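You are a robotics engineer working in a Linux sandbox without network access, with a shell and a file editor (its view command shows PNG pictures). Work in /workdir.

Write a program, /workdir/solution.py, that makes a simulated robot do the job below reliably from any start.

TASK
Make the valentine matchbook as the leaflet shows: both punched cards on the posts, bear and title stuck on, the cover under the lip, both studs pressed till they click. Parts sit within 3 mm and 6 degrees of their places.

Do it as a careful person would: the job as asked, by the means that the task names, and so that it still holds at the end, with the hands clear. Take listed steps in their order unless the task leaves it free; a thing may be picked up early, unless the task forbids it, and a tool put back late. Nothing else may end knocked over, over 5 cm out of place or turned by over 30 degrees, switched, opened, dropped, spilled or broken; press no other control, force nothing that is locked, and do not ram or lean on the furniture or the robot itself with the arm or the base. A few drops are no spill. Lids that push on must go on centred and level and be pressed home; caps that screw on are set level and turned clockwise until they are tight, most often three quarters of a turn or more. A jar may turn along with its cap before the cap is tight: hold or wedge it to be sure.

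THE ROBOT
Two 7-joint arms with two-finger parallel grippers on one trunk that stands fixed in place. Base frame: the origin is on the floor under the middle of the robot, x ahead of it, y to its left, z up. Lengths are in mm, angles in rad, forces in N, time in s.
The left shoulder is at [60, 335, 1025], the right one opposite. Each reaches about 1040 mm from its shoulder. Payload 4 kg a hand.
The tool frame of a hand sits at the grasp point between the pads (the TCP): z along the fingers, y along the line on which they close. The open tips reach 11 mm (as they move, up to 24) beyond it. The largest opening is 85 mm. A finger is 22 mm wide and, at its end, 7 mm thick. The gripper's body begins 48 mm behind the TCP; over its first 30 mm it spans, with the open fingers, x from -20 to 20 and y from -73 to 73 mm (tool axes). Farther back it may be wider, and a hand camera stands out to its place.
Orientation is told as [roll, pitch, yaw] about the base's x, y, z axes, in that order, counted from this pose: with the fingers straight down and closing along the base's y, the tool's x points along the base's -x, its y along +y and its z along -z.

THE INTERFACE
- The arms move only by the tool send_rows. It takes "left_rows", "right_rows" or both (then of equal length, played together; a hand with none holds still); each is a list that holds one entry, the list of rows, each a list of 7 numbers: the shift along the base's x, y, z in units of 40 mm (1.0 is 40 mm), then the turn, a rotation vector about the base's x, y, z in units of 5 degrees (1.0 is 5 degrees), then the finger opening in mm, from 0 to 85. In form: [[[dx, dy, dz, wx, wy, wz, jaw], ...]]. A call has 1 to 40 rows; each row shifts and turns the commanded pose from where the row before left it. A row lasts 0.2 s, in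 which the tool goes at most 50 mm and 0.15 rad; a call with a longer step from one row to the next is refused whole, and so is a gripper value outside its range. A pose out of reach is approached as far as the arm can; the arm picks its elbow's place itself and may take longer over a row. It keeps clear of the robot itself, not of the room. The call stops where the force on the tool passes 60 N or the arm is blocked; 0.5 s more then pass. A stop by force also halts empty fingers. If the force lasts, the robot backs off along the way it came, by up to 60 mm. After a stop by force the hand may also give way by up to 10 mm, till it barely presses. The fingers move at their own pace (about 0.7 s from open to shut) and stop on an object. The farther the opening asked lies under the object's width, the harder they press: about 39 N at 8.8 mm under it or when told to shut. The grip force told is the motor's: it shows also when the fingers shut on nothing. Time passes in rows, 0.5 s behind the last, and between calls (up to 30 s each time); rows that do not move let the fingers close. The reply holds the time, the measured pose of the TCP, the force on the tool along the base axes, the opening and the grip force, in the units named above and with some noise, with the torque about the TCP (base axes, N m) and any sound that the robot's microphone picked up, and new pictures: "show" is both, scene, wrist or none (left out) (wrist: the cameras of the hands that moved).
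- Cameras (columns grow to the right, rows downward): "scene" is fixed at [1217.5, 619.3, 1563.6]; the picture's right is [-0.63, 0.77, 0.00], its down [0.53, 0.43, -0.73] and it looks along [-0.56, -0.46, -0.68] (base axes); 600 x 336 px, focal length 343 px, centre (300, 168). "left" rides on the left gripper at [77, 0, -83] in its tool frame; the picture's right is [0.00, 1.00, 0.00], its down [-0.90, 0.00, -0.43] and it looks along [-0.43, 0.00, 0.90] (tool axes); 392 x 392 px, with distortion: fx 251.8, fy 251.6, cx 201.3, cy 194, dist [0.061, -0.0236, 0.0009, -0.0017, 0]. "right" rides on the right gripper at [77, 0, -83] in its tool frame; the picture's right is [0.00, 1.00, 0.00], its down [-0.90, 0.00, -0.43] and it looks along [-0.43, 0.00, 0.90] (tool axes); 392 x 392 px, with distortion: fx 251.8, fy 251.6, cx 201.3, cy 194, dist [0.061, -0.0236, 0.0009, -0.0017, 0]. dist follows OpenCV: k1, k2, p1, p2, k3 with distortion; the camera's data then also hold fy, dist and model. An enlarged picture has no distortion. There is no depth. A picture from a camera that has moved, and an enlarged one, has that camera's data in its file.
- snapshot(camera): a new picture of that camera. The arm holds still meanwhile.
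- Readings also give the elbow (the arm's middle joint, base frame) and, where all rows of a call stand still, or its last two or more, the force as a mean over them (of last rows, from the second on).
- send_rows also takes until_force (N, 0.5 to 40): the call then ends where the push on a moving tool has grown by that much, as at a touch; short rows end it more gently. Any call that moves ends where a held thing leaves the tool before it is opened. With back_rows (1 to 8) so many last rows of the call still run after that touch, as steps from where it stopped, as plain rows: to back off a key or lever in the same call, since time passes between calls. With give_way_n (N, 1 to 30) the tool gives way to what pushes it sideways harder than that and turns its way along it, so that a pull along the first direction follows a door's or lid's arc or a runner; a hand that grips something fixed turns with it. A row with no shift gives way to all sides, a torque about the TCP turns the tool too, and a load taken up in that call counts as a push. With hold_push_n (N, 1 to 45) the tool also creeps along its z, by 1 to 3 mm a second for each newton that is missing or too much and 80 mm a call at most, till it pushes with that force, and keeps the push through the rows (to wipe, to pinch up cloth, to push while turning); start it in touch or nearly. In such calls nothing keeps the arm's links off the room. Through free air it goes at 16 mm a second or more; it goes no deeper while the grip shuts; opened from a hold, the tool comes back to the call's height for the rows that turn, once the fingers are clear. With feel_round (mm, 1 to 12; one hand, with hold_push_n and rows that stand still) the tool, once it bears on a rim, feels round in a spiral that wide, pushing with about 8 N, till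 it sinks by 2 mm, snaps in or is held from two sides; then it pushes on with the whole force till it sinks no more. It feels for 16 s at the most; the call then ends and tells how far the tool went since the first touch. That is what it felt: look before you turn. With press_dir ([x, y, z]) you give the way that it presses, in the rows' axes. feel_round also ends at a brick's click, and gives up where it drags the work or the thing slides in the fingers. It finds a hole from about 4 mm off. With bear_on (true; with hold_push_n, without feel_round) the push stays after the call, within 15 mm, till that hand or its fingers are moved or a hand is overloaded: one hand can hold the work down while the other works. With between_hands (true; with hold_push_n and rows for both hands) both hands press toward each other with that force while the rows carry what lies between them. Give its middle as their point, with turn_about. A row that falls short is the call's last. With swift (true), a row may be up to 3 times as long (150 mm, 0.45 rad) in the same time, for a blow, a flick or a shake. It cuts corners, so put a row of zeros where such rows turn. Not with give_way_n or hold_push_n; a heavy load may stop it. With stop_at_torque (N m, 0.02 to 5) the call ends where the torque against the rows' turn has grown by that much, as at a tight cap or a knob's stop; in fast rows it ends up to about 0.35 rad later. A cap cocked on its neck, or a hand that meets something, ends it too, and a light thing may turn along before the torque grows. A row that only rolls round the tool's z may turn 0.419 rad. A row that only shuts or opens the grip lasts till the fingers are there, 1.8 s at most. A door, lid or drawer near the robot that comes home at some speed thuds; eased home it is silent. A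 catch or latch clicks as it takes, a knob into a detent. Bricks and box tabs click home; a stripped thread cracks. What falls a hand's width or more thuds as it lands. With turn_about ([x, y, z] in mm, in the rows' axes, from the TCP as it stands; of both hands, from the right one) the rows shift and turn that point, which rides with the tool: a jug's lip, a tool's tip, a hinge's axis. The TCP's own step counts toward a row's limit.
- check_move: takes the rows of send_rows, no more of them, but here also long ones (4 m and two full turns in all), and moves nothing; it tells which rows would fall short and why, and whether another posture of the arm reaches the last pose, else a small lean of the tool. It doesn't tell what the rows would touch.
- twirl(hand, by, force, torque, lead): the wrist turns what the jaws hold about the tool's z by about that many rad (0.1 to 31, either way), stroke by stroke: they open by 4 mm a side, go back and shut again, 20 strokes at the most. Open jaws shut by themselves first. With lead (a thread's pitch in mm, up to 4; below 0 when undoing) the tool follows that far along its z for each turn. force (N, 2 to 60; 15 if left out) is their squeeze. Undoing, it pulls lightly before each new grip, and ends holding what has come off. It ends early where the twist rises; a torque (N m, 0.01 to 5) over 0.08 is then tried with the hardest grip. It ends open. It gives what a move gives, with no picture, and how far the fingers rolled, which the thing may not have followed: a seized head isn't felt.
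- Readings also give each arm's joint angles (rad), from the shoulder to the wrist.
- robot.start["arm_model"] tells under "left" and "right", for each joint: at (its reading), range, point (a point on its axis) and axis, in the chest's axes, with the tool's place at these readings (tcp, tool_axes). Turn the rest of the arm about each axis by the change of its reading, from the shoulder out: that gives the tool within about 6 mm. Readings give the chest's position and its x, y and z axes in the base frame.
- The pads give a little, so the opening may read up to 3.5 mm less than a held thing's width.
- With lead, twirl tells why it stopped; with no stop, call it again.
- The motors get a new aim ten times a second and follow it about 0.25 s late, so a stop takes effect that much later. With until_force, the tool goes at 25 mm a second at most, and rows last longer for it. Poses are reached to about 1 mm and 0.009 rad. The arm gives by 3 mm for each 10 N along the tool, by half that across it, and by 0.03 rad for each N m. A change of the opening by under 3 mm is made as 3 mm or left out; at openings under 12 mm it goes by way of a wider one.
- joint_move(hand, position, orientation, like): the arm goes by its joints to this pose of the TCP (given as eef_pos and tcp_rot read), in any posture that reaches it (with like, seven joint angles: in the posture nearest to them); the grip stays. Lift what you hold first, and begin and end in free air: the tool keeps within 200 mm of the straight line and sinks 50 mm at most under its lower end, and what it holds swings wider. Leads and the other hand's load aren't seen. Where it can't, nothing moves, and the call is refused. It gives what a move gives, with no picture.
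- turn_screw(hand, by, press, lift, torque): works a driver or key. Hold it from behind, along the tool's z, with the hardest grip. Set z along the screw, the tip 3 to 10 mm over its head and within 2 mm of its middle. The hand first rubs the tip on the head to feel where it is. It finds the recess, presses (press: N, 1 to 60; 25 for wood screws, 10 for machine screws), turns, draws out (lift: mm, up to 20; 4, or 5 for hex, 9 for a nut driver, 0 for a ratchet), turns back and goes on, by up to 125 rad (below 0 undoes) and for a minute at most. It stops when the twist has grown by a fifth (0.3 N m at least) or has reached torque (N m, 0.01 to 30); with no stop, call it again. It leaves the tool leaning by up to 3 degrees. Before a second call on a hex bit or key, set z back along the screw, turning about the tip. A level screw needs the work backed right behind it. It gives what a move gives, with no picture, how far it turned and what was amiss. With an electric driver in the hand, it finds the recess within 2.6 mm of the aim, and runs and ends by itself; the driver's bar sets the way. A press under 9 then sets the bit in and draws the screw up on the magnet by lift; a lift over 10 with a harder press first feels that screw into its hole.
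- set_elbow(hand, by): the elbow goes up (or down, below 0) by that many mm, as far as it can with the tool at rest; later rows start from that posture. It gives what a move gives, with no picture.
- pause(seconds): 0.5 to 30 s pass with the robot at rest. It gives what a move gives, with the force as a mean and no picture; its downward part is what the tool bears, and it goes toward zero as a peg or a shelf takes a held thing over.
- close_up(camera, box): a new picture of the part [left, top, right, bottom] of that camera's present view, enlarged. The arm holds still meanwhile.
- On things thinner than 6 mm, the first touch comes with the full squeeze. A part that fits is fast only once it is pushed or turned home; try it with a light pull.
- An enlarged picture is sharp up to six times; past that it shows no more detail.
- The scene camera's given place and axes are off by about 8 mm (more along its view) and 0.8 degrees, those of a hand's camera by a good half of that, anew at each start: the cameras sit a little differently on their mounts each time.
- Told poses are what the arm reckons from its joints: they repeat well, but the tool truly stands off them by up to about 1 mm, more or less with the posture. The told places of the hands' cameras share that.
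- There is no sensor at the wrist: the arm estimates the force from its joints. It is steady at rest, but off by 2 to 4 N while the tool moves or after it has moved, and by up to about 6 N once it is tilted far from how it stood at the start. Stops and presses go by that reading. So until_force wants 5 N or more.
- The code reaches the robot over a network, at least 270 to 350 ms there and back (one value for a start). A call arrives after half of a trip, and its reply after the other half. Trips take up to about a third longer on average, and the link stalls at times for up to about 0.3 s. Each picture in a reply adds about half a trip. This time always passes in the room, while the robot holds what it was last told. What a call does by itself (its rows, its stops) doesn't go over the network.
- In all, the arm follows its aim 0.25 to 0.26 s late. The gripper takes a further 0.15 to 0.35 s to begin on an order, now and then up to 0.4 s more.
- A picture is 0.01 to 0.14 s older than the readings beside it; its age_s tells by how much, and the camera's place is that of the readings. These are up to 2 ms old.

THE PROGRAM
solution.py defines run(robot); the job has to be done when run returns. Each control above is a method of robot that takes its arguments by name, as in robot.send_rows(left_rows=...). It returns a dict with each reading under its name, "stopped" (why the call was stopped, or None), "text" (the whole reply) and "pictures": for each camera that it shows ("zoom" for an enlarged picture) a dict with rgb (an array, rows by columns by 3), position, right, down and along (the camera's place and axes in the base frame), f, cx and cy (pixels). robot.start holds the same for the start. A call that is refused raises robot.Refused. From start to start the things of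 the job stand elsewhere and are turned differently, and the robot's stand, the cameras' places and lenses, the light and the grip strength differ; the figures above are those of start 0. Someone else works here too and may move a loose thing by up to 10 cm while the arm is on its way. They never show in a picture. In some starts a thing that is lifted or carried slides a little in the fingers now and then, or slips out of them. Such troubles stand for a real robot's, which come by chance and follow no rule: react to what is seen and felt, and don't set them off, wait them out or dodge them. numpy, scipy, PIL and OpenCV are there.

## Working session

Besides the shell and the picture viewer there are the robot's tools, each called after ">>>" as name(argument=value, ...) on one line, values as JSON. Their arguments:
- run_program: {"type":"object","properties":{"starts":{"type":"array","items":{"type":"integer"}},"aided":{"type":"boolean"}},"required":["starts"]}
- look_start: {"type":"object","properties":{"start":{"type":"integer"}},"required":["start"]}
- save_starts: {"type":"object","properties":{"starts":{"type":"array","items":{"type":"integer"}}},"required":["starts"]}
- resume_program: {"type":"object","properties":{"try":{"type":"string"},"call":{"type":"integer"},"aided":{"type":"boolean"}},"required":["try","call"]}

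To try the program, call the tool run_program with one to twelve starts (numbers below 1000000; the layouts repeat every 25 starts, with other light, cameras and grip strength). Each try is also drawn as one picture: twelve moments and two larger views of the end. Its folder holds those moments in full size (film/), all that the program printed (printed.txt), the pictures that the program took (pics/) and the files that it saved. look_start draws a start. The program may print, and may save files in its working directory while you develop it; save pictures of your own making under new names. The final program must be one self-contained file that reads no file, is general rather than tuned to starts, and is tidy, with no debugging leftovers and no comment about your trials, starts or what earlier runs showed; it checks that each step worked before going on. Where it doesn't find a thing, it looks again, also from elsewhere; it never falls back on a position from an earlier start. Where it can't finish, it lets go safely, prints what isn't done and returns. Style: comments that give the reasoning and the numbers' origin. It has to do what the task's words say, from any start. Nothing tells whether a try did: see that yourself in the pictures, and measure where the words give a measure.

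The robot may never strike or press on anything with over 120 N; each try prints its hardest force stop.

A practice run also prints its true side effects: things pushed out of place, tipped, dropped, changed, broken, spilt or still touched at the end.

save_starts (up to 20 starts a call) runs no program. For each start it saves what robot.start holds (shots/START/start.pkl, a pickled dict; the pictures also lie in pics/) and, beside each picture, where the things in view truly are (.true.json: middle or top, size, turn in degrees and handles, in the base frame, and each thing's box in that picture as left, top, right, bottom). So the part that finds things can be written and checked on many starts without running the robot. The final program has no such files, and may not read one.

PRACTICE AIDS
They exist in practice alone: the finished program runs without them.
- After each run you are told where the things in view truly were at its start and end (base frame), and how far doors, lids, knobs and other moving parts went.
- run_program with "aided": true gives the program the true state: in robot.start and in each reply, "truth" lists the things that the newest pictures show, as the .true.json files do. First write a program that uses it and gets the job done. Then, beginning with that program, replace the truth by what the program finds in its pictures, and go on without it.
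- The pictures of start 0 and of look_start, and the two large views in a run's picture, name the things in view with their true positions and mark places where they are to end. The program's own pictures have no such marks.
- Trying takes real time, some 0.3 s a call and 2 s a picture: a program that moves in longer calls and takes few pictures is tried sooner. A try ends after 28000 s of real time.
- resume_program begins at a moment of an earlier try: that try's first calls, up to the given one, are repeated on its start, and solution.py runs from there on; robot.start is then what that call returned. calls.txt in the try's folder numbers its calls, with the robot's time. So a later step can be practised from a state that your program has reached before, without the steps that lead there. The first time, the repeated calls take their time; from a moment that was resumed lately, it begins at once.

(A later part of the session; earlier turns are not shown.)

```bash
cd /workdir; cat src/a_base.py src/b_kit.py
```

```text
"""Make the valentine matchbook: cards on the posts, bear, cover, lip, studs, title.

Lengths are in mm, angles in degrees, forces in N.  Places on the book are given in the book's frame:
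origin in the middle of the back panel's upper face, y along the wrap toward the lip, z up.
The sizes of the parts were measured in enlarged pictures, their places on the book in the leaflet.
"""
import itertools
from contextlib import contextmanager, suppress
from functools import cache

import cv2
import numpy as np
from scipy.ndimage import binary_fill_holes, gaussian_filter1d, map_coordinates, maximum_filter1d
from scipy.optimize import least_squares, linprog
from scipy.spatial.distance import cdist
from scipy.spatial.transform import Rotation

UP = np.array([0.0, 0.0, 1.0])
DOWN = np.diag([-1.0, 1.0, -1.0])           # tool axes at roll = pitch = yaw = 0
CAMERA = np.array([77.0, 0.0, -83.0])       # the hand camera's place in the tool frame
WRIST, REACH = 309.0, (258.0, 722.0)        # arm model: wrist behind the TCP; shoulder to wrist can be 243 to 731
YAW_RANGE = {"left": (-35.0, 305.0), "right": (-305.0, 25.0)}   # what the last joint allows
POSTURE = (-40, 25, -45, 80, 20, 85, 100)   # joint angles at rest; the right arm's are counted as a mirror image


class Failure(Exception):
    """A step could not be done; the text says what was seen or felt."""


class Slip(Failure):
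    """What the fingers held has left them."""


class GiveUp(Exception):
    """Trying again has not helped."""


# ---------------------------------------------------------------- geometry

def vec(*values):
    return np.array(values, float)


def turn(rotvec):
    return Rotation.from_rotvec(np.radians(rotvec)).as_matrix()


def rotvec(matrix):
    return np.degrees(Rotation.from_matrix(matrix).as_rotvec())


def heading(angle):
    return vec(np.cos(np.radians(angle)), np.sin(np.radians(angle)), 0)


def bearing(direction):
    return np.degrees(np.arctan2(direction[1], direction[0]))


def orient(yaw, tilt=0.0, toward=0.0):
    """Tool axes for fingers pointing down at this yaw, the wrist then leant by tilt toward a bearing."""
    return turn(tilt * heading(toward + 90)) @ turn(yaw * UP) @ DOWN


def tip(opening):
    """How far the finger tips lie beyond the TCP: 11 mm open, 24.5 shut, on a 57.5 mm link."""
    return np.sqrt(57.5 ** 2 - (37 - (85.4 - opening) / 2) ** 2) - 33


class Frame:
    """A place with axes; calling it turns local coordinates into the base frame."""

    def __init__(self, origin, axes=np.eye(3)):
        self.origin, self.axes = np.array(origin, float), axes

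    def __call__(self, *point):
        return self.origin + np.asarray(point[0] if len(point) == 1 else point, float) @ self.axes.T

    def local(self, points):
        return (np.asarray(points, float) - self.origin) @ self.axes

    def moved(self, shift, spin=(0, 0, 0)):
        return Frame(self(shift), self.axes @ turn(spin))

    def seen_from(self, other):
        return Frame(other.local(self.origin), other.axes.T @ self.axes)

    def carried_by(self, other):
        return Frame(other(self.origin), other.axes @ self.axes)

    @property
    def yaw(self):
        return bearing(self.axes[:, 0])

    def level(self):
        return Frame(self.origin, turn(self.yaw * UP))


def posed(anchor, axes, point):
    """The pose that brings a point of the tool (anchor) to a point of the room."""
    return Frame(point - axes @ anchor, axes)


def raised(frame, by):
    return Frame(frame.origin + by * UP, frame.axes)


def near(a, b):
    """Whether two sightings are of one thing; the narrowest things here are 14 mm wide."""
    return np.linalg.norm((a - b)[:2]) < 13


def carrying(held, place):
    """The pose that brings a part, which sits in the tool's frame as `held`, to a place."""
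    return Frame((0, 0, 0)).seen_from(held).carried_by(place)


# ---------------------------------------------------------------- pictures

def tint(rgb, shade=0.33):
    """Colours on a log scale on which a shadow counts `shade` times as much as a change of hue."""
    logs = np.log(np.float32(rgb) + 10)
    return logs - (1 - shade) * logs.mean(-1, keepdims=True)


class Picture:
    """A picture whose camera pose is corrected by the calibration of the hand that took it."""

    def __init__(self, data, arm):
        self.data, self.arm = data, arm
        self.rgb = data["rgb"].astype(np.float32)
        axes = np.column_stack([data["right"], data["down"], data["along"]])
        self.told = Frame(data["position"] - arm.skew, Rotation.from_matrix(axes).as_matrix())
        self.eye = self.mounted(arm.mount, arm.bias)

    def mounted(self, mount, bias):
        return Frame(self.told.origin + bias, self.told.axes).moved(mount[:3], mount[3:])

    def pixels(self, points):
        d, local = self.data, self.eye.local(points)
        depth = np.maximum(local[..., 2], 1.0)
        x, y = np.clip(local[..., 0] / depth, -1.2, 1.2), np.clip(local[..., 1] / depth, -1.2, 1.2)
        k1, k2, p1, p2, k3 = d["dist"] if d.get("dist") is not None else np.zeros(5)
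        r2 = x * x + y * y
        gain = 1 + r2 * (k1 + r2 * (k2 + r2 * k3))
        u = x * gain + 2 * p1 * x * y + p2 * (r2 + 2 * x * x)
        v = y * gain + p1 * (r2 + 2 * y * y) + 2 * p2 * x * y
        return np.stack([d["cx"] + d["f"] * u, d["cy"] + d.get("fy", d["f"]) * v], -1)

    def sample(self, image, points):
        """Values of a one-channel image at 3-D points; NaN outside the picture."""
        px = self.pixels(points) - 0.5
        return map_coordinates(image, [px[..., 1], px[..., 0]], order=1, cval=np.nan)

    def pixel_size(self, point):
        return np.linalg.norm(point - self.eye.origin) / self.data["f"]

    def red(self):
        """The mat is dark blue-green, so every part stands out from it in the red channel."""
        return self.rgb[..., 0]

    def redness(self):
        """About 0.4 on a stud, 0.27 on the lip and the title, under 0.15 on all else near the board."""
        red, green, _ = cv2.split(cv2.GaussianBlur(self.rgb, (0, 0), 0.8))
        return (red - green) / (red + green + 20)

    def yellowness(self):
        """0.15 or more on the brass of posts and pins, about 0 on all else."""
        _, green, blue = cv2.split(cv2.GaussianBlur(self.rgb, (0, 0), 0.6))
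        return (green - blue) / (green + blue + 100)

    def colour(self, points):
        return np.nan_to_num([np.nanmedian(self.sample(self.rgb[..., k], points)) for k in range(3)])

    def likeness(self, colour, shade, limit):
        """Brightest where the picture has this colour; all that differs by over `limit` is equally dark."""
        change = tint(cv2.GaussianBlur(self.rgb, (0, 0), 0.8), shade) - tint(colour, shade)
        return -np.minimum(np.linalg.norm(change, axis=2), limit).astype(np.float32)


def plane_grid(frame, half_x, half_y, step):
    x, y = np.meshgrid(np.arange(-half_x, half_x + step / 2, step),
                       np.arange(-half_y, half_y + step / 2, step), indexing="ij")
    return frame(np.stack([x, y, 0 * x], -1))


class Outline:
    """Points along a flat part's edge, on its upper face, with their outward normals."""

    def __init__(self, corners, thickness, holes=(), spacing=2.0, margin=2.0):
        corners = np.array([(x, y, 0.0) for x, y in corners]).reshape(-1, 3)
        points, normals = [], []
        for a, b in zip(corners, np.roll(corners, -1, 0)):
            length = np.linalg.norm(b - a)
            inset = min(margin, length / 3)
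            for s in np.linspace(inset, length - inset, max(1, int(length / spacing))):
                points.append(a + (b - a) * s / length)
                normals.append(np.cross(b - a, UP) / length)
        for (x, y, radius), angle in itertools.product(holes, range(0, 360, 20)):
            points.append(vec(x, y, 0) + radius * heading(angle))
            normals.append(-heading(angle))
        self.corners, self.thickness = corners, thickness
        self.points, self.normals = np.array(points), np.array(normals)


def box(x0, x1, y0, y1):
    return [(x0, y0), (x1, y0), (x1, y1), (x0, y1)]


def trace(picture, image, frame, outline, reach):
    """Look up to `reach` across the outline for the step from bright inside to dark outside.

    Gives which points found one, the rays to it in the camera's axes, and each one's uncertainty.
    """
    pixel = picture.pixel_size(frame.origin)
    blur = max(reach / 8, pixel)
    s = np.arange(-reach - 2 * blur, reach + 2 * blur, blur / 2)
    lines = outline.points[:, None] + s[:, None] * outline.normals[:, None]
    profile = picture.sample(image, frame(lines))
    seen = np.isfinite(profile).all(1)
    fall = -gaussian_filter1d(np.nan_to_num(profile), 2, axis=1, order=1, mode="nearest")
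    rows, peak = np.arange(len(fall)), fall[:, 3:-3].argmax(1) + 3
    before, top, after = (fall[rows, peak + k] for k in (-1, 0, 1))
    seen &= (top >= before) & (top >= after) & (top > 0)
    if seen.any():
        seen &= top > 0.3 * np.percentile(top[seen], 75)
    offset = s[peak] + blur / 4 * (before - after) / np.minimum(before - 2 * top + after, -1e-6)
    found = outline.points + offset[:, None] * outline.normals
    # An edge that faces the camera shows its cut side too, which may pass for part or for ground.
    view = frame.local(picture.eye.origin) - outline.points
    side = outline.thickness * np.maximum((view * outline.normals).sum(1) / view[:, 2], 0)
    found -= 0.5 * side[:, None] * outline.normals
    return seen, picture.eye.local(frame(found[seen])), (max(reach / 8, 0.5 * pixel, 0.1) + side)[seen]


def misfit(eye, frame, outline, seen, rays, sigma):
    """By how many sigmas the traced rays miss the outline when the part lies at `frame`."""
    eye = eye.seen_from(frame)
    rays = rays @ eye.axes.T
    hits = eye.origin - rays * (eye.origin[2] / rays[:, 2:])
    return ((hits - outline.points[seen]) * outline.normals[seen]).sum(1) / sigma


def tamed(residuals):
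    """Cauchy weighting, so that edges of fingers, shadows or print do not pull a fit."""
    return np.sign(residuals) * np.sqrt(np.log1p(residuals ** 2))


FLAT = vec(20, 20, 0.01, 0.01, 0.01, 20)    # how free each of x, y, z and the three turns is in a fit


def fit(picture, image, frame, outline, reach=8.0, freedom=FLAT):
    """Draw an outline onto a part's edges, coarse to fine. Gives its frame and the points that agree."""
    change, agree = np.zeros(6), np.zeros(len(outline.points), bool)
    finest = max(min(reach, 1.2), 3 * picture.pixel_size(frame.origin))
    for r in np.geomspace(max(reach, finest), finest, 4):
        edges = trace(picture, image, frame.moved(change[:3], change[3:]), outline, r)
        if edges[0].sum() < 8:
            return frame, agree

        def errors(c):
            return misfit(picture.eye, frame.moved(c[:3], c[3:]), outline, *edges)

        change = least_squares(lambda c: np.r_[tamed(errors(c)), c / freedom], change,
                               x_scale=np.minimum(freedom, 1), method="lm").x
    agree[np.flatnonzero(edges[0])[np.abs(errors(change)) < 2.5]] = True
    return frame.moved(change[:3], change[3:]), agree


# ---------------------------------------------------------------- arms

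class Arm:
    """One arm, worked in base coordinates that are corrected by its own small `bias`."""

    def __init__(self, robot, side, shared):
        self.robot, self.side, self.shared = robot, side, shared
        sign = 1 if side == "left" else -1
        self.shoulder = vec(60, sign * 335, 1025)
        self.home = Frame((480, sign * 420, 1100), orient(sign * 90))     # higher than anything on the table
        self.lens = robot.start["pictures"][side]
        self.mount, self.bias, self.skew, self.skews = np.zeros(6), np.zeros(3), np.zeros(3), []
        self.jaw = 85.0
        self.aim = self.tool
        self.busy = False                   # while it has to stay where it is
        self.source = None                  # while it holds something: the pose in which it took it

    def call(self, control, **arguments):
        try:
            return getattr(self.robot, control)(**arguments)
        except self.robot.Refused as refusal:
            self.aim = self.tool
            raise Failure(f"the {self.side} arm refused {control}: {refusal}") from refusal

    def reading(self, name):
        return self.shared["reply"][f"{self.side}_{name}"]

    @property
    def tool(self):
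        return Frame(self.reading("eef_pos") + self.bias,
                     Rotation.from_euler("xyz", self.reading("tcp_rot")).as_matrix() @ DOWN)

    @property
    def support(self):
        """The upward force on the tool."""
        return self.reading("ft_force")[2]

    def lean_and_yaw(self, axes):
        """Split an orientation into a lean and a yaw within the wrist's range, so turns go the right way round."""
        back = -axes[:, 2]
        lean = np.degrees(np.arccos(np.clip(back[2], -1, 1))) * heading(bearing(back) + 90)
        yaw = bearing((turn(-lean) @ axes @ DOWN)[:, 0])
        middle = np.mean(YAW_RANGE[self.side])
        return np.r_[lean[:2], middle + (yaw - middle + 180) % 360 - 180]

    def reaches(self, pose):
        low, high = YAW_RANGE[self.side]
        return (REACH[0] < np.linalg.norm(pose(0, 0, -WRIST) - self.shoulder) < REACH[1]
                and low <= self.lean_and_yaw(pose.axes)[2] <= high)

    def stands_at(self, pose):
        error = self.tool.seen_from(pose)
        return np.linalg.norm(error.origin) < 4 and np.linalg.norm(rotvec(error.axes)) < 3

    @property
    def flipped(self):
        """Whether the wrist has bent over backward, after which the other joints soon run into their ends."""
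        return self.reading("joint angles")[5] < 0

    def between(self, start, goal, speed):
        """Poses from one to another, at steps of `speed` mm and at most 7.5 degrees."""
        a, b = self.lean_and_yaw(start.axes), self.lean_and_yaw(goal.axes)
        count = int(max(np.linalg.norm(goal.origin - start.origin) / speed, np.linalg.norm(b - a) / 7.5)) + 1
        return [Frame(origin, turn(vec(*angles[:2], 0)) @ orient(angles[2]))
                for origin, angles in zip(np.linspace(start.origin, goal.origin, count + 1), np.linspace(a, b, count + 1))]

    def rows_to(self, pose, speed):
        rows = []
        for step in self.between(self.aim, pose, speed)[1:]:
            rows.append([*(step.origin - self.aim.origin) / 40, *rotvec(step.axes @ self.aim.axes.T) / 5, self.jaw])
            self.aim = step
        return rows

    def send(self, rows, rest=1, **options):
        rows = np.array(rows + [[0] * 6 + [self.jaw]] * rest, float).tolist()
        for first in range(0, len(rows), 40):
            reply = self.call("send_rows", **{f"{self.side}_rows": [rows[first:first + 40]]}, **options)
            self.shared["reply"] = reply
            self.shared["snaps"] += "heard: snap" in reply["text"]
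            log_reply(self, reply)
            if reply["stopped"]:
< truncated lines 351-400 >
...hese heights.

        Joint friction scatters each stop by about 0.3 mm, so only half of what is left gets corrected.
        """
        self.go(raised(pose, heights[0]), speed=10)
        for height in heights[1:]:
            error = self.tool.seen_from(self.aim)
            self.aim = self.aim.moved(error.origin / 2, rotvec(error.axes) / 2)
            self.follow(raised(pose, height), speed=2)

    def grip(self, opening):
        self.jaw = opening
        self.send([], rest=5)
        return self.reading("grip_width")

    def seize(self, width, *openings):
        """Close on a thing of this width, to the first of these openings that gives a firm grip."""
        pose, before = self.aim, self.jaw
        for opening in openings:
            if abs(self.grip(opening) - (width - 1)) < 2.5 and self.reading("grasp_force") > 10:      # the pads give
                self.source = pose
                return
        log("no grip", self.reading("grip_width"), self.reading("grasp_force"))
        self.grip(before)
        raise Failure(f"the {self.side} hand did not get a grip")

    def release(self, opening):
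        self.source = None
        self.grip(opening)

    def steer(self, spot, sink=0.0):
        """The arm yields aslant under load and drags what it bears on. This step takes that drift from a spot back."""
        self.shift(0.8 * (spot - self.tool.origin) * vec(1, 1, 0) - UP * sink, speed=1.0, rest=2)

    def press(self, force, step=2.0, depth=40.0):
        """Sink until the tool bears `force` more than now, or something clicks. Says whether it got that far.

        A force stop would make the other hand give way too, so this goes by steps.
        """
        base, spot, snaps = self.support, self.tool.origin, self.shared["snaps"]
        for _ in range(int(depth / step)):
            self.steer(spot, step)
            if self.support - base >= force or self.shared["snaps"] > snaps:
                return True
        return False

    def feel_round(self):
        """Feel for a hole within 4 mm. Such a call always ends with a stop."""
        with suppress(Failure):
            self.send([], rest=3, hold_push_n=5, feel_round=4, press_dir=[0, 0, -1])

    def ease(self):
        """Take the load off without dragging what the tool bears on."""
        self.follow(self.tool, speed=3, rest=2)

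    def picture(self, data):
        """The told places of camera and tool disagree by a steady millimetre or so; the tool's is taken as right."""
        self.skews.append(data["position"] + self.bias - self.tool(CAMERA))
        self.skew = np.median(self.skews, axis=0)
        return Picture(data, self)

    def snapshot(self):
        return self.picture(self.call("snapshot", camera=self.side)["pictures"][self.side])

    def zoom(self, points, margin=10.0):
        """An enlarged picture that holds these points with a margin in mm around them."""
        tool = self.tool
        axes = tool.axes @ np.column_stack([(0, 1, 0), (-0.902, 0, -0.431), (-0.431, 0, 0.902)])
        view = Picture(dict(self.lens, position=tool(CAMERA) - self.bias + self.skew,
                            right=axes[:, 0], down=axes[:, 1], along=axes[:, 2]), self)
        points, size = np.atleast_2d(points), view.rgb.shape[0]
        px = np.clip(view.pixels(points), 0, size)
        half = np.ptp(px, axis=0).max() / 2 + margin / view.pixel_size(points.mean(0))
        half = int(np.clip(half, size / 12 + 1, size / 2))
        u, v = np.clip((px.min(0) + px.max(0)) / 2, half, size - half).astype(int).tolist()
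        reply = self.call("close_up", camera=self.side, box=[u - half, v - half, u + half, v + half])
        return self.picture(reply["pictures"]["zoom"])


# ---------------------------------------------------------------- the kit

WRAP_Z = 769.0                              # first guess of the wrap's height; each hand then feels it
MAT, TABLE = -11.0, -19.0                   # heights under the wrap's upper face
WRAP = Outline(box(-35, 35, -147, 82), 1.0, spacing=3)
POSTS, POST_TOP = ((18, 43), (-18, 43)), 6.6
CLOSED, COVER_TOP = Outline(box(-35, 35, -53, 51.5), 1.0, spacing=3), 7.3
LIP, LIP_TOP, STUD_TOP = Outline(box(-35, 35, 29, 51.5), 1.0), 7.8, 17.0
SOCKET = Outline([1.3 * heading(a)[:2] for a in range(0, 360, 20)], 0.0)
HOLDERS, HOLDER_TOP, HOLDER_FLOOR = ((-75, -160), (-75, -205)), -2.5, -6.7
CARD = Outline(box(-29, 29, -48, 48), 1.2, holes=[(-18, 41, 3), (18, 41, 3)])
TITLE = Outline([(-28, -7), (28, -7), (28, 7), (-28, 7), (-20.4, 0)], 2.0)
BEAR = Outline([(-7.5, -32), (-2.8, -31.5), (-0.5, -29), (6.8, -28.1), (8.2, -26), (8.5, -23), (11.2, -19.8),
                (10.6, -18.3), (7.8, -17.8), (7.4, -13), (12.4, -4.6), (12.7, -0.7), (9, 5.1), (9.4, 15.5),
                (5.2, 16.9), (4.6, 26.1), (6, 30.4), (4.2, 32.1), (-0.8, 30.3), (-5.9, 32.2), (-7.6, 30.3),
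                (-5.9, 25.6), (-6.2, 17.1), (-9.4, 15.8), (-9.4, 3.7), (-12, 0.9), (-12.8, -2.3), (-9.4, -10.8),
                (-6.8, -13.1), (-7.4, -18.1), (-11.2, -21.9), (-9.2, -24.3), (-10, -26), (-9.4, -30.5)], 2.4)

# Boxes (x0, x1, y0, y1, top, slant in x per height) that a hand keeps out of: table, board, the craft
# things behind the board, and the leaflet's slanting stand on its left with the ribs that prop it.
ROOM = [(-160, 900, -900, 900, TABLE, 0), (-105, 95, -300, 240, MAT, 0), (150, 900, -900, 900, 40, 0),
        (-135, -62, 258, 750, 250, 0.52), (-60, 110, 330, 750, 250, 0)]
# What stands on the board, in the same form: the plinth under the wrap, the parts' beds, the stud holders.
FIXTURES = [(-31, 31, -115, 62, -1, 0), (20, 50, 152, 218, 1, 0), (20, 50, -278, -212, 1, 0),
            (-65, -55, 152, 188, 1, 0), (-75, -44, -269, -261, 1, 0)]
FIXTURES += [(x - 7, x + 7, y - 7, y + 7, HOLDER_TOP, 0) for x, y in HOLDERS]


def bounds(points):
    """The box under these points."""
    (x0, y0, _), (x1, y1, top) = np.min(points, 0), np.max(points, 0)
    return x0, x1, y0, y1, top, 0


def grown(boxes, sideways, upward):
    return np.add(boxes, (-sideways, sideways, -sideways, sideways, upward, 0)).tolist()


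def heights(boxes, points):
    """How high the boxes stand at each point."""
    x0, x1, y0, y1, top, _ = np.transpose(boxes)
    x, y = points[:, :1], points[:, 1:2]
    return np.where((x0 <= x) & (x <= x1) & (y0 <= y) & (y <= y1), top, TABLE).max(1)


@cache
def hand_balls(opening):
    """Points and balls (x, y, z, radius) that stand for fingers, links, body, camera and wrist, in the tool frame."""
    end, half = tip(opening), opening / 2
    fingers = [(x, side * (half + out), end - back, 0) for x in (-11, -4, 4, 11) for side in (-1, 1)
               for out, back in ((0, 0), (0, 12), (0, 24), (7, 0), (7, 6), (14, 12), (14, 24))]
    links = [(0, side * (half / 2 + 30), -30, 18) for side in (-1, 1)]
    body = [(0, y, -63, 24) for y in (-50, -17, 17, 50)]
    return np.array(fingers + links + body + [(77, 0, -95, 25)] + [(0, 0, z, 46) for z in range(-125, -310, -45)])


def clearance(pose, balls, boxes):
    """The least distance between a hand and boxes that stand on the ground; pose and boxes share one frame."""
    x, y, z = pose(balls[:, :3]).T[..., None]
    x0, x1, y0, y1, top, slant = np.transpose(boxes)
    gaps = np.stack([np.maximum(x0 + slant * z - x, x - x1 - slant * z), np.maximum(y0 - y, y - y1), z - top])
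    distance = np.linalg.norm(np.maximum(gaps, 0), axis=0) + np.minimum(gaps.max(0), 0)
    return (distance - balls[:, 3:]).min()


def pinch(point, axes, opening, depth):
    """The pose in which the pads close round `point` and their lowest corner is `depth` under it."""
    slope = axes[2, 0]
    low = np.clip(25 * slope, -11, 11)      # the more the hand leans, the nearer its low corner the pad bears
    return posed(vec(-low, 0, tip(opening)), axes, point - UP * (depth - (11 - abs(low)) * abs(slope)))


def paint(corners, size, step, yaw):
    """A polygon as a mask on a square plane_grid, turned by yaw."""
    corners = np.array(corners)[:, :2] @ turn(yaw * UP)[:2, :2].T
    mask = np.zeros((int(2 * size / step + 1.5),) * 2, np.uint8)
    cv2.fillPoly(mask, [np.round(((corners + size) / step)[:, ::-1] * 16).astype(np.int32)], 1, shift=4)
    return mask


def flatten(picture, image, frame, half_x, half_y, step):
    """A plane as seen from straight above; what is out of view gets the picture's median."""
    blur = max(0.5, 0.4 * step / picture.pixel_size(frame.origin))
    grid = plane_grid(frame, half_x, half_y, step)
    return cv2.merge([np.nan_to_num(picture.sample(channel, grid), nan=np.median(channel)).astype(np.float32)
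                      for channel in cv2.split(cv2.GaussianBlur(image, (0, 0), blur))])


def sweep(picture, image, around, half, outline, yaws, step, rate):
    """Try a shape at all places and yaws on a plane. Gives the frame that `rate` scores best, and that score."""
    size = np.ceil((np.linalg.norm(outline.corners, axis=1).max() + 8) / step) * step
    flat = flatten(picture, image, around, half[0] + size, half[1] + size, step)
    best = (around, -np.inf)
    for yaw in yaws:
        score = rate(flat, paint(outline.corners, size, step, yaw).astype(np.float32), size, yaw)
        score = np.where(score <= 1, score, -1)         # a blank patch has no correlation
        i, j = np.unravel_index(score.argmax(), score.shape)
        if score[i, j] > best[1]:
            best = (around.moved(vec(i * step - half[0], j * step - half[1], 0), yaw * UP), float(score[i, j]))
    return best


def widened(mask, pixels):
    return np.float32(cv2.distanceTransform(np.uint8(mask == 0), cv2.DIST_L2, cv2.DIST_MASK_PRECISE) <= pixels + 0.3)


def search(picture, image, around, half, outline, yaws, step=2.0, rim=8.0):
    """Where a bright shape with a dark rim fits best. Gives its frame and the correlation."""
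    def rate(flat, shape, *_):
        return cv2.matchTemplate(flat, shape, cv2.TM_CCOEFF_NORMED, mask=widened(shape, rim / step))

    return sweep(picture, image, around, half, outline, yaws, step, rate)


class Part:
    """A flat part, pinched across x. Its bed is given on the board, its place on the book."""

    yaws = range(-90, 90, 10)               # most outlines are the same both ways round; a fall does not turn it that far

    def __init__(self, name, outline, bed, place):
        self.name, self.outline, self.place = name, outline, vec(*place)
        self.bed = vec(*bed, outline.thickness + 1)
        self.half = np.abs(outline.corners).max(0)[:2]
        self.width = 2 * self.half[0]
        self.area = np.pad(2.0 * np.argwhere(paint(outline.corners, 50, 2, 0)) - 50, ((0, 0), (0, 1)))
        self.frame = None                   # where it was last known to lie
        self.face = None                    # the picture in which it was first found, and its frame there
        self.lost = True                    # whenever it may not lie there
        self.misses = 0                     # how often in a row it could not be lifted

    def hunt(self, picture, around, half, yaws, step):
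        """Its rough frame and a score. If it was never seen, it has to stand out from the dark mat."""
        if self.face is None:
            return search(picture, picture.red(), around, half, self.outline, yaws, step, 4)
        return self.recognise(picture, around, half, yaws, step)


class Card(Part):
    depth, least_depth = 3.8, 3.0           # how far the finger tips should, and must, get under its upper face
    spots, spins = (-10, -20, -33, 5, 20, 33, -38, 38), (0,)        # where and which way it can be pinched

    def grips(self):
        """Points along y and leans; upright and near the middle if the room allows."""
        return [(y, lean) for ys in (self.spots[:3], self.spots[3:]) for lean in range(0, 50, 10) for y in ys]

    @staticmethod
    def colour(picture, frame):
        return picture.colour(plane_grid(frame.moved((0, 22, 0)), 20, 12, 2))       # no finger hides this end

    def recognise(self, picture, around, half, yaws, step):
        """By its hue alone, which is all that tells the pink card from the wrap."""
        return search(picture, picture.likeness(self.colour(*self.face), 0.1, 0.15), around, half, CARD, yaws, step, 6)

    def follow(self, picture, guess, freedom, reach=2):
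        """Its exact frame, if the guess is right to within `reach`, and the share of its edge that was seen."""
        frame, agree = fit(picture, picture.likeness(self.colour(picture, guess), 0.33, 0.25), guess, CARD, reach, freedom)
        log("card", frame.seen_from(guess), rotvec(frame.seen_from(guess).axes), agree.mean())
        return frame, agree.mean()

    def see(self, picture, guess):
        """Its exact frame within 10 mm and 8 degrees of a guess, and a score."""
        image = picture.likeness(self.colour(picture, guess), 0.1, 0.15)
        frame, likeness = search(picture, image, guess, (10, 10), CARD, range(-8, 9, 2), 1, 4)
        frame, share = self.follow(picture, frame, vec(9, 9, 0.3, 0.5, 0.5, 9), 3)
        return frame, (likeness + share) / 2


class Sticker(Part):
    """It is pinched at `hold` along y and pinned down at `pin`. It is thick enough to be taken off a bare top.

    Its route from the bed does not run along any edge, over which it could tumble glue side up if it fell.
    """

    spots, spins = (0, -8, 8), (0, 90, -90)

    def __init__(self, name, outline, bed, place, hold, pin, route):
        super().__init__(name, outline, bed, place)
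        self.hold, self.pin, self.route = hold, pin, route
        self.depth, self.least_depth = outline.thickness + 1.2, outline.thickness - 0.8

    def grips(self):
        return [(self.hold, 45)]            # so far over, the hand leaves room for the other

    def recognise(self, picture, around, half, yaws, step):
        """By its print as first seen, whatever lies behind it."""
        def rate(flat, shape, size, yaw):
            first, frame = self.face
            face = flatten(first, first.rgb, frame.moved((0, 0, 0), -yaw * UP), size, size, step)
            return cv2.matchTemplate(tint(flat), tint(face), cv2.TM_CCOEFF_NORMED, mask=shape)

        return sweep(picture, picture.rgb, around, half, self.outline, yaws, step, rate)

    def see(self, picture, guess):
        """Its exact frame within 8 mm and 12 degrees of a guess, and a score."""
        if self.face is not None:
            return self.recognise(picture, guess, (8, 8), np.arange(-12, 12.1, 0.75), 0.5)
        frame, likeness = self.hunt(picture, guess, (10, 10), range(-8, 9, 4), 1)
        frame, agree = fit(picture, picture.red(), frame, self.outline, 3, vec(9, 9, 0.3, 0.1, 0.1, 9))
        return frame, (likeness + agree.mean()) / 2


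class Title(Sticker):
    def hunt(self, picture, around, half, yaws, step):
        """As a red bar: its fine print is only recognised once its height and slope are known."""
        return search(picture, picture.redness(), around, half, self.outline, yaws, step, 4)
```

```bash
cd /workdir; sed -n 340,405p src/a_base.py; cat src/c_job.py
```

```text
            self.aim = step
        return rows

    def send(self, rows, rest=1, **options):
        rows = np.array(rows + [[0] * 6 + [self.jaw]] * rest, float).tolist()
        for first in range(0, len(rows), 40):
            reply = self.call("send_rows", **{f"{self.side}_rows": [rows[first:first + 40]]}, **options)
            self.shared["reply"] = reply
            self.shared["snaps"] += "heard: snap" in reply["text"]
            log_reply(self, reply)
            if reply["stopped"]:
                self.aim = self.tool
                if "left the tool" in reply["stopped"]:
                    self.source = None
                    raise Slip(f"something slipped out of the {self.side} hand")
                raise Failure(f"the {self.side} hand was stopped: {reply['stopped']}")

    def follow(self, *poses, speed=35.0, rest=1):
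        """Go on from the commanded pose, as is right while touching something."""
        self.send([row for pose in poses for row in self.rows_to(pose, speed)], rest)

    def play(self, steps, speed):
        """Follow (pose, opening) pairs."""
        rows = []
        for pose, self.jaw in steps:
            rows += self.rows_to(pose, speed)
        self.send(rows, rest=2)

    def pose_at(self, angles):
        """Where the tool stands at these joint angles, by the arm's model."""
        model = self.robot.start["arm_model"][self.side]
        pose = Frame(model["tcp"], np.transpose(model["tool_axes"]))
        for change, point, axis in reversed(list(zip(angles - model["at"], model["point"], model["axis"]))):
            spin = turn(np.degrees(change) * np.array(axis))
            pose = Frame(point + spin @ (pose.origin - point), spin @ pose.axes)
        return Frame(pose.origin + self.robot.start["chest position"], pose.axes)

    def unwind(self):
        """Take up the rest posture, every joint far from its ends. A joint move strays too far if it is over 100 degrees."""
        now, goal = np.array(self.reading("joint angles")), np.radians(POSTURE)
        low = self.tool.origin[2] < self.home.origin[2] - 50
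        start = now + low * (goal - now) * vec(0, 0.6, 0, 0.6, 0, 0, 0)     # shoulder and elbow first, to get off the table
        stages = np.linspace(start, goal, int(np.degrees(np.abs(goal - now).max()) / 100) * 2 + 2)[1 - low:-1]
        for pose, angles in [(self.pose_at(angles), angles) for angles in stages] + [(self.home, goal)]:
            self.shared["reply"] = self.call(
                "joint_move", hand=self.side, position=pose.origin.tolist(), like=angles.tolist(),
                orientation=Rotation.from_matrix(pose.axes @ DOWN).as_euler("xyz").tolist())
            log("unwound", self.side, np.degrees(self.reading("joint angles")).round(), self.tool.origin)
        self.aim = self.tool

    def shift(self, by, speed=10.0, rest=1):
        self.follow(Frame(self.aim.origin + by, self.aim.axes), speed=speed, rest=rest)

    def go(self, *poses, speed=35.0, jaw=None):
        """Go through free air, from the measured pose so that errors do not add up."""
        self.aim = self.tool
        self.jaw = self.jaw if jaw is None else jaw
        self.follow(*poses, speed=speed)

    def lower(self, pose, *heights):
        """Come down over a pose by way of these heights.

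        Joint friction scatters each stop by about 0.3 mm, so only half of what is left gets corrected.
        """
        self.go(raised(pose, heights[0]), speed=10)
        for height in heights[1:]:


# ---------------------------------------------------------------- the job

CORNER = vec(-11, 0, tip(0))                # the low corner of shut fingers when the camera is on the upper side
PRESSER = orient(118, 60, 118)              # the left hand's thin way in beside the right one, clear of the stand
CALIBRATION_VIEWS = {                       # yaw, distance, lean, bearing of the lean, place along the wrap
    "right": [(-10, 280, 0, 180, -60), (-270, 230, 10, -90, -60), (-180, 200, 25, 180, -30), (-90, 140, 20, -90, 30)],
    "left": [(10, 280, 0, 180, 0), (270, 230, 10, 135, -30), (180, 200, 25, 180, -30), (90, 140, 15, 135, 20)]}


class Bench:
    """The two arms at the board: getting about, and finding the wrap."""

    def __init__(self, robot):
        self.shared = {"reply": robot.start, "snaps": 0}
        self.left, self.right = Arm(robot, "left", self.shared), Arm(robot, "right", self.shared)
        self.board = self.book = None       # the wrap where it first lay, and where it lies now

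    def hands(self):
        return [arm for arm in (self.right, self.left) if not arm.busy]

    def apart(self, poses, opening):
        """Whether the right hand keeps clear of the left one, if that is busy, in all these poses."""
        ours, theirs = hand_balls(opening), hand_balls(0)
        return not self.left.busy or all(
            (cdist(pose(ours[:, :3]), self.left.tool(theirs[:, :3])) - ours[:, 3:] - theirs[:, 3]).min() > 8 for pose in poses)

    def free(self, arm, pose, opening, boxes=(), margin=1.0):
        return (arm.reaches(pose) and clearance(pose.seen_from(self.board), hand_balls(opening), ROOM + list(boxes)) > margin
                and self.apart([pose], opening))

    def route(self, arm, pose, jaw, height):
        """Up, over and down, with the finger tips at least `height` over the wrap on the way.

        The left hand comes in by a gate in front of the leaflet's stand. The right one turns farther out if it has to.
        """
        level = self.board.origin[2] + height + 24
        start, end = (raised(frame, max(0, level - frame.origin[2])) for frame in (arm.tool, pose))
        if arm is self.left and (self.board.local(start.origin)[1] > 260) != (self.board.local(end.origin)[1] > 260):
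            return start, Frame(self.board(-150, 130, 220), orient(70)), end, pose
        for out in (0, 100, 200):
            first, last = (Frame(frame.origin - (0, out, 0), frame.axes) for frame in (start, end))
            if self.apart(arm.between(first, last, 20), max(arm.jaw, jaw or 0)):
                break
        return (start, first, last, end, pose) if out else (start, end, pose)

    def rest(self, arm, jaw=None, unwind=False):
        arm.go(*self.route(arm, arm.home, jaw, 55), jaw=jaw)
        log("rest", arm.side, np.degrees(arm.reading("joint angles")).round())
        if unwind or arm.flipped or not arm.stands_at(arm.home):
            arm.unwind()

    def travel(self, arm, pose, jaw=None, height=55.0):
        """Go to a pose. An empty hand whose joints are in the way starts afresh from its rest."""
        for again in (False, True):
            if arm.source is None and (again or arm.flipped):
                self.rest(arm, unwind=again)
            arm.go(*self.route(arm, pose, jaw, height), jaw=jaw)
            if arm.stands_at(pose):
                return
        raise Failure(f"the {arm.side} arm did not reach the pose asked of it")

    def make_way(self, arm):
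        """Send the other hand to its rest, unless it is there or busy."""
        other = self.left if arm is self.right else self.right
        if not other.busy and np.linalg.norm(other.tool.origin - other.home.origin) > 20:
            self.rest(other)

    def let_go(self, arm):
        """Put what the hand holds back where it came from, and lift the hand clear."""
        if arm.source is not None:
            with suppress(Failure):
                self.travel(arm, raised(arm.source, 12))
                arm.lower(arm.source, 5, 0.5)
            arm.release(arm.reading("grip_width") + 10)
        if arm.tool.origin[2] < WRAP_Z + 70:
            arm.go(raised(arm.tool, 30), speed=6)

    @contextmanager
    def guarded(self):
        """If what is done within fails, say why and free the hands, ready for another try."""
        try:
            yield
        except Failure as failure:
            print(f"trouble: {failure}")
            log("TROUBLE", failure); truth(self.left.robot, *(["stud"] if 'stud' in self.now else ["punched", "padded"]), cam="scene")
            for arm in self.hands():
                with suppress(Failure):
                    self.let_go(arm)
            checkpoint(self, "trouble")

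    def viewpoint(self, arm, target, yaw, distance, lean=0.0, toward=None, aside=10.0):
        """A pose with the target `distance` from the camera and `aside` degrees off the fingers' direction.

        The wrist leans toward the shoulder, or as asked, by as much more or less as reach and room need.
        """
        toward = bearing(arm.shoulder - target) if toward is None else toward
        anchor = CAMERA + distance * (turn(vec(0, -aside, 0)) @ UP)
        for more, swing in itertools.product([*range(0, 45, 3), -10, -20], (0, -25, 25)):
            pose = posed(anchor, orient(yaw, lean + more, toward + swing), target)
            if self.free(arm, pose, 85, margin=12):
                return pose
        raise Failure(f"the {arm.side} hand cannot look at {np.round(target)}")

    def find_wrap(self):
        """Find the long bright wrap on the dark board, from high above."""
        for y in (-60, -200, 60):
            self.right.go(Frame((560, y, 1090), orient(-20, 10, 180)))
            picture = self.right.snapshot()
            frame, score = search(picture, picture.red(), Frame((640, y, WRAP_Z)), (159, 219), WRAP,
                                  range(-24, 25, 3), step=3, rim=18)
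            frame, agree = fit(picture, picture.red(), frame, WRAP)
            log("wrap coarse", frame, score, agree.mean())
            if score > 0.7 and agree.mean() > 0.6:
                self.book = self.board = frame
                return
        raise Failure("the wrap is not to be seen on the table")

    def calibrate(self, arm):
        """Find how the camera sits on its mount, from views of the wrap and a touch. Gives the wrap's frame."""
        shots = []
        for yaw, distance, lean, toward, y in CALIBRATION_VIEWS[arm.side]:
            self.travel(arm, self.viewpoint(arm, self.book(0, y, 0), yaw, distance, lean, toward, aside=18), jaw=85)
            picture = arm.zoom(self.book(WRAP.corners), margin=18)
            frame, agree = fit(picture, picture.red(), self.book, WRAP, 14, vec(20, 20, 5, 0.5, 0.5, 5))
            log("view", arm.side, yaw, frame, agree.mean())
            if agree.mean() > 0.45:
                shots.append((picture, trace(picture, picture.red(), frame, WRAP, 2.0)))
        if len(shots) < 3:
            raise Failure(f"the {arm.side} camera does not show the wrap well enough")
        seen = self.solve_mount(shots, self.book, 20.0)[1]
        axes = orient(-90, 30, -90) if arm is self.right else PRESSER
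        self.travel(arm, posed(CORNER, axes, seen(0, -10, 7)), jaw=0)
        if not arm.press(5, depth=20):
            raise Failure("the wrap is not felt where it is seen")
        height = arm.tool(CORNER)[2] + 0.3  # pad and card give that much under 5 N
        log("felt", seen, height, arm.reading("ft_force"))
        arm.shift(15 * UP)
        arm.mount, wrap = self.solve_mount(shots, raised(seen, height - seen.origin[2]), 0.1)
        return wrap

    @staticmethod
    def solve_mount(shots, guess, height_error):
        # Unknowns and their spreads: the mount, the wrap's place and yaw, and the arm's own error in each view.
        spread = np.r_[4, 4, 10, [0.3] * 3, 20, 20, height_error, 5, ([0.4] * 3 + [0.05] * 3) * len(shots)]

        def wrap(c):
            return guess.level().moved(c[6:9], c[9] * UP)

        def errors(c):
            return np.concatenate([misfit(p.mounted(c[:6] + own, 0), wrap(c), WRAP, *edges)
                                   for (p, edges), own in zip(shots, c[10:].reshape(-1, 6))])

        c = np.zeros(len(spread))
        for weigh in (lambda r: r / 3, tamed):
            c = least_squares(lambda c: np.r_[weigh(errors(c)), c / spread], c, x_scale=spread, method="lm").x
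        log("mount", c[:6], wrap(c), "rms", np.median(np.abs(errors(c))))
        return c[:6], wrap(c)

    def set_up(self):
        """Find the wrap and bring both hands to agree on where it is."""
        for arm in (self.left, self.right):
            arm.go(raised(arm.tool, arm.home.origin[2] - arm.tool.origin[2]))
            arm.unwind()
        self.find_wrap()
        self.book = self.board = self.calibrate(self.right)
        self.rest(self.right)
        self.left.bias = self.book.origin - self.calibrate(self.left).origin
        self.rest(self.left)
```

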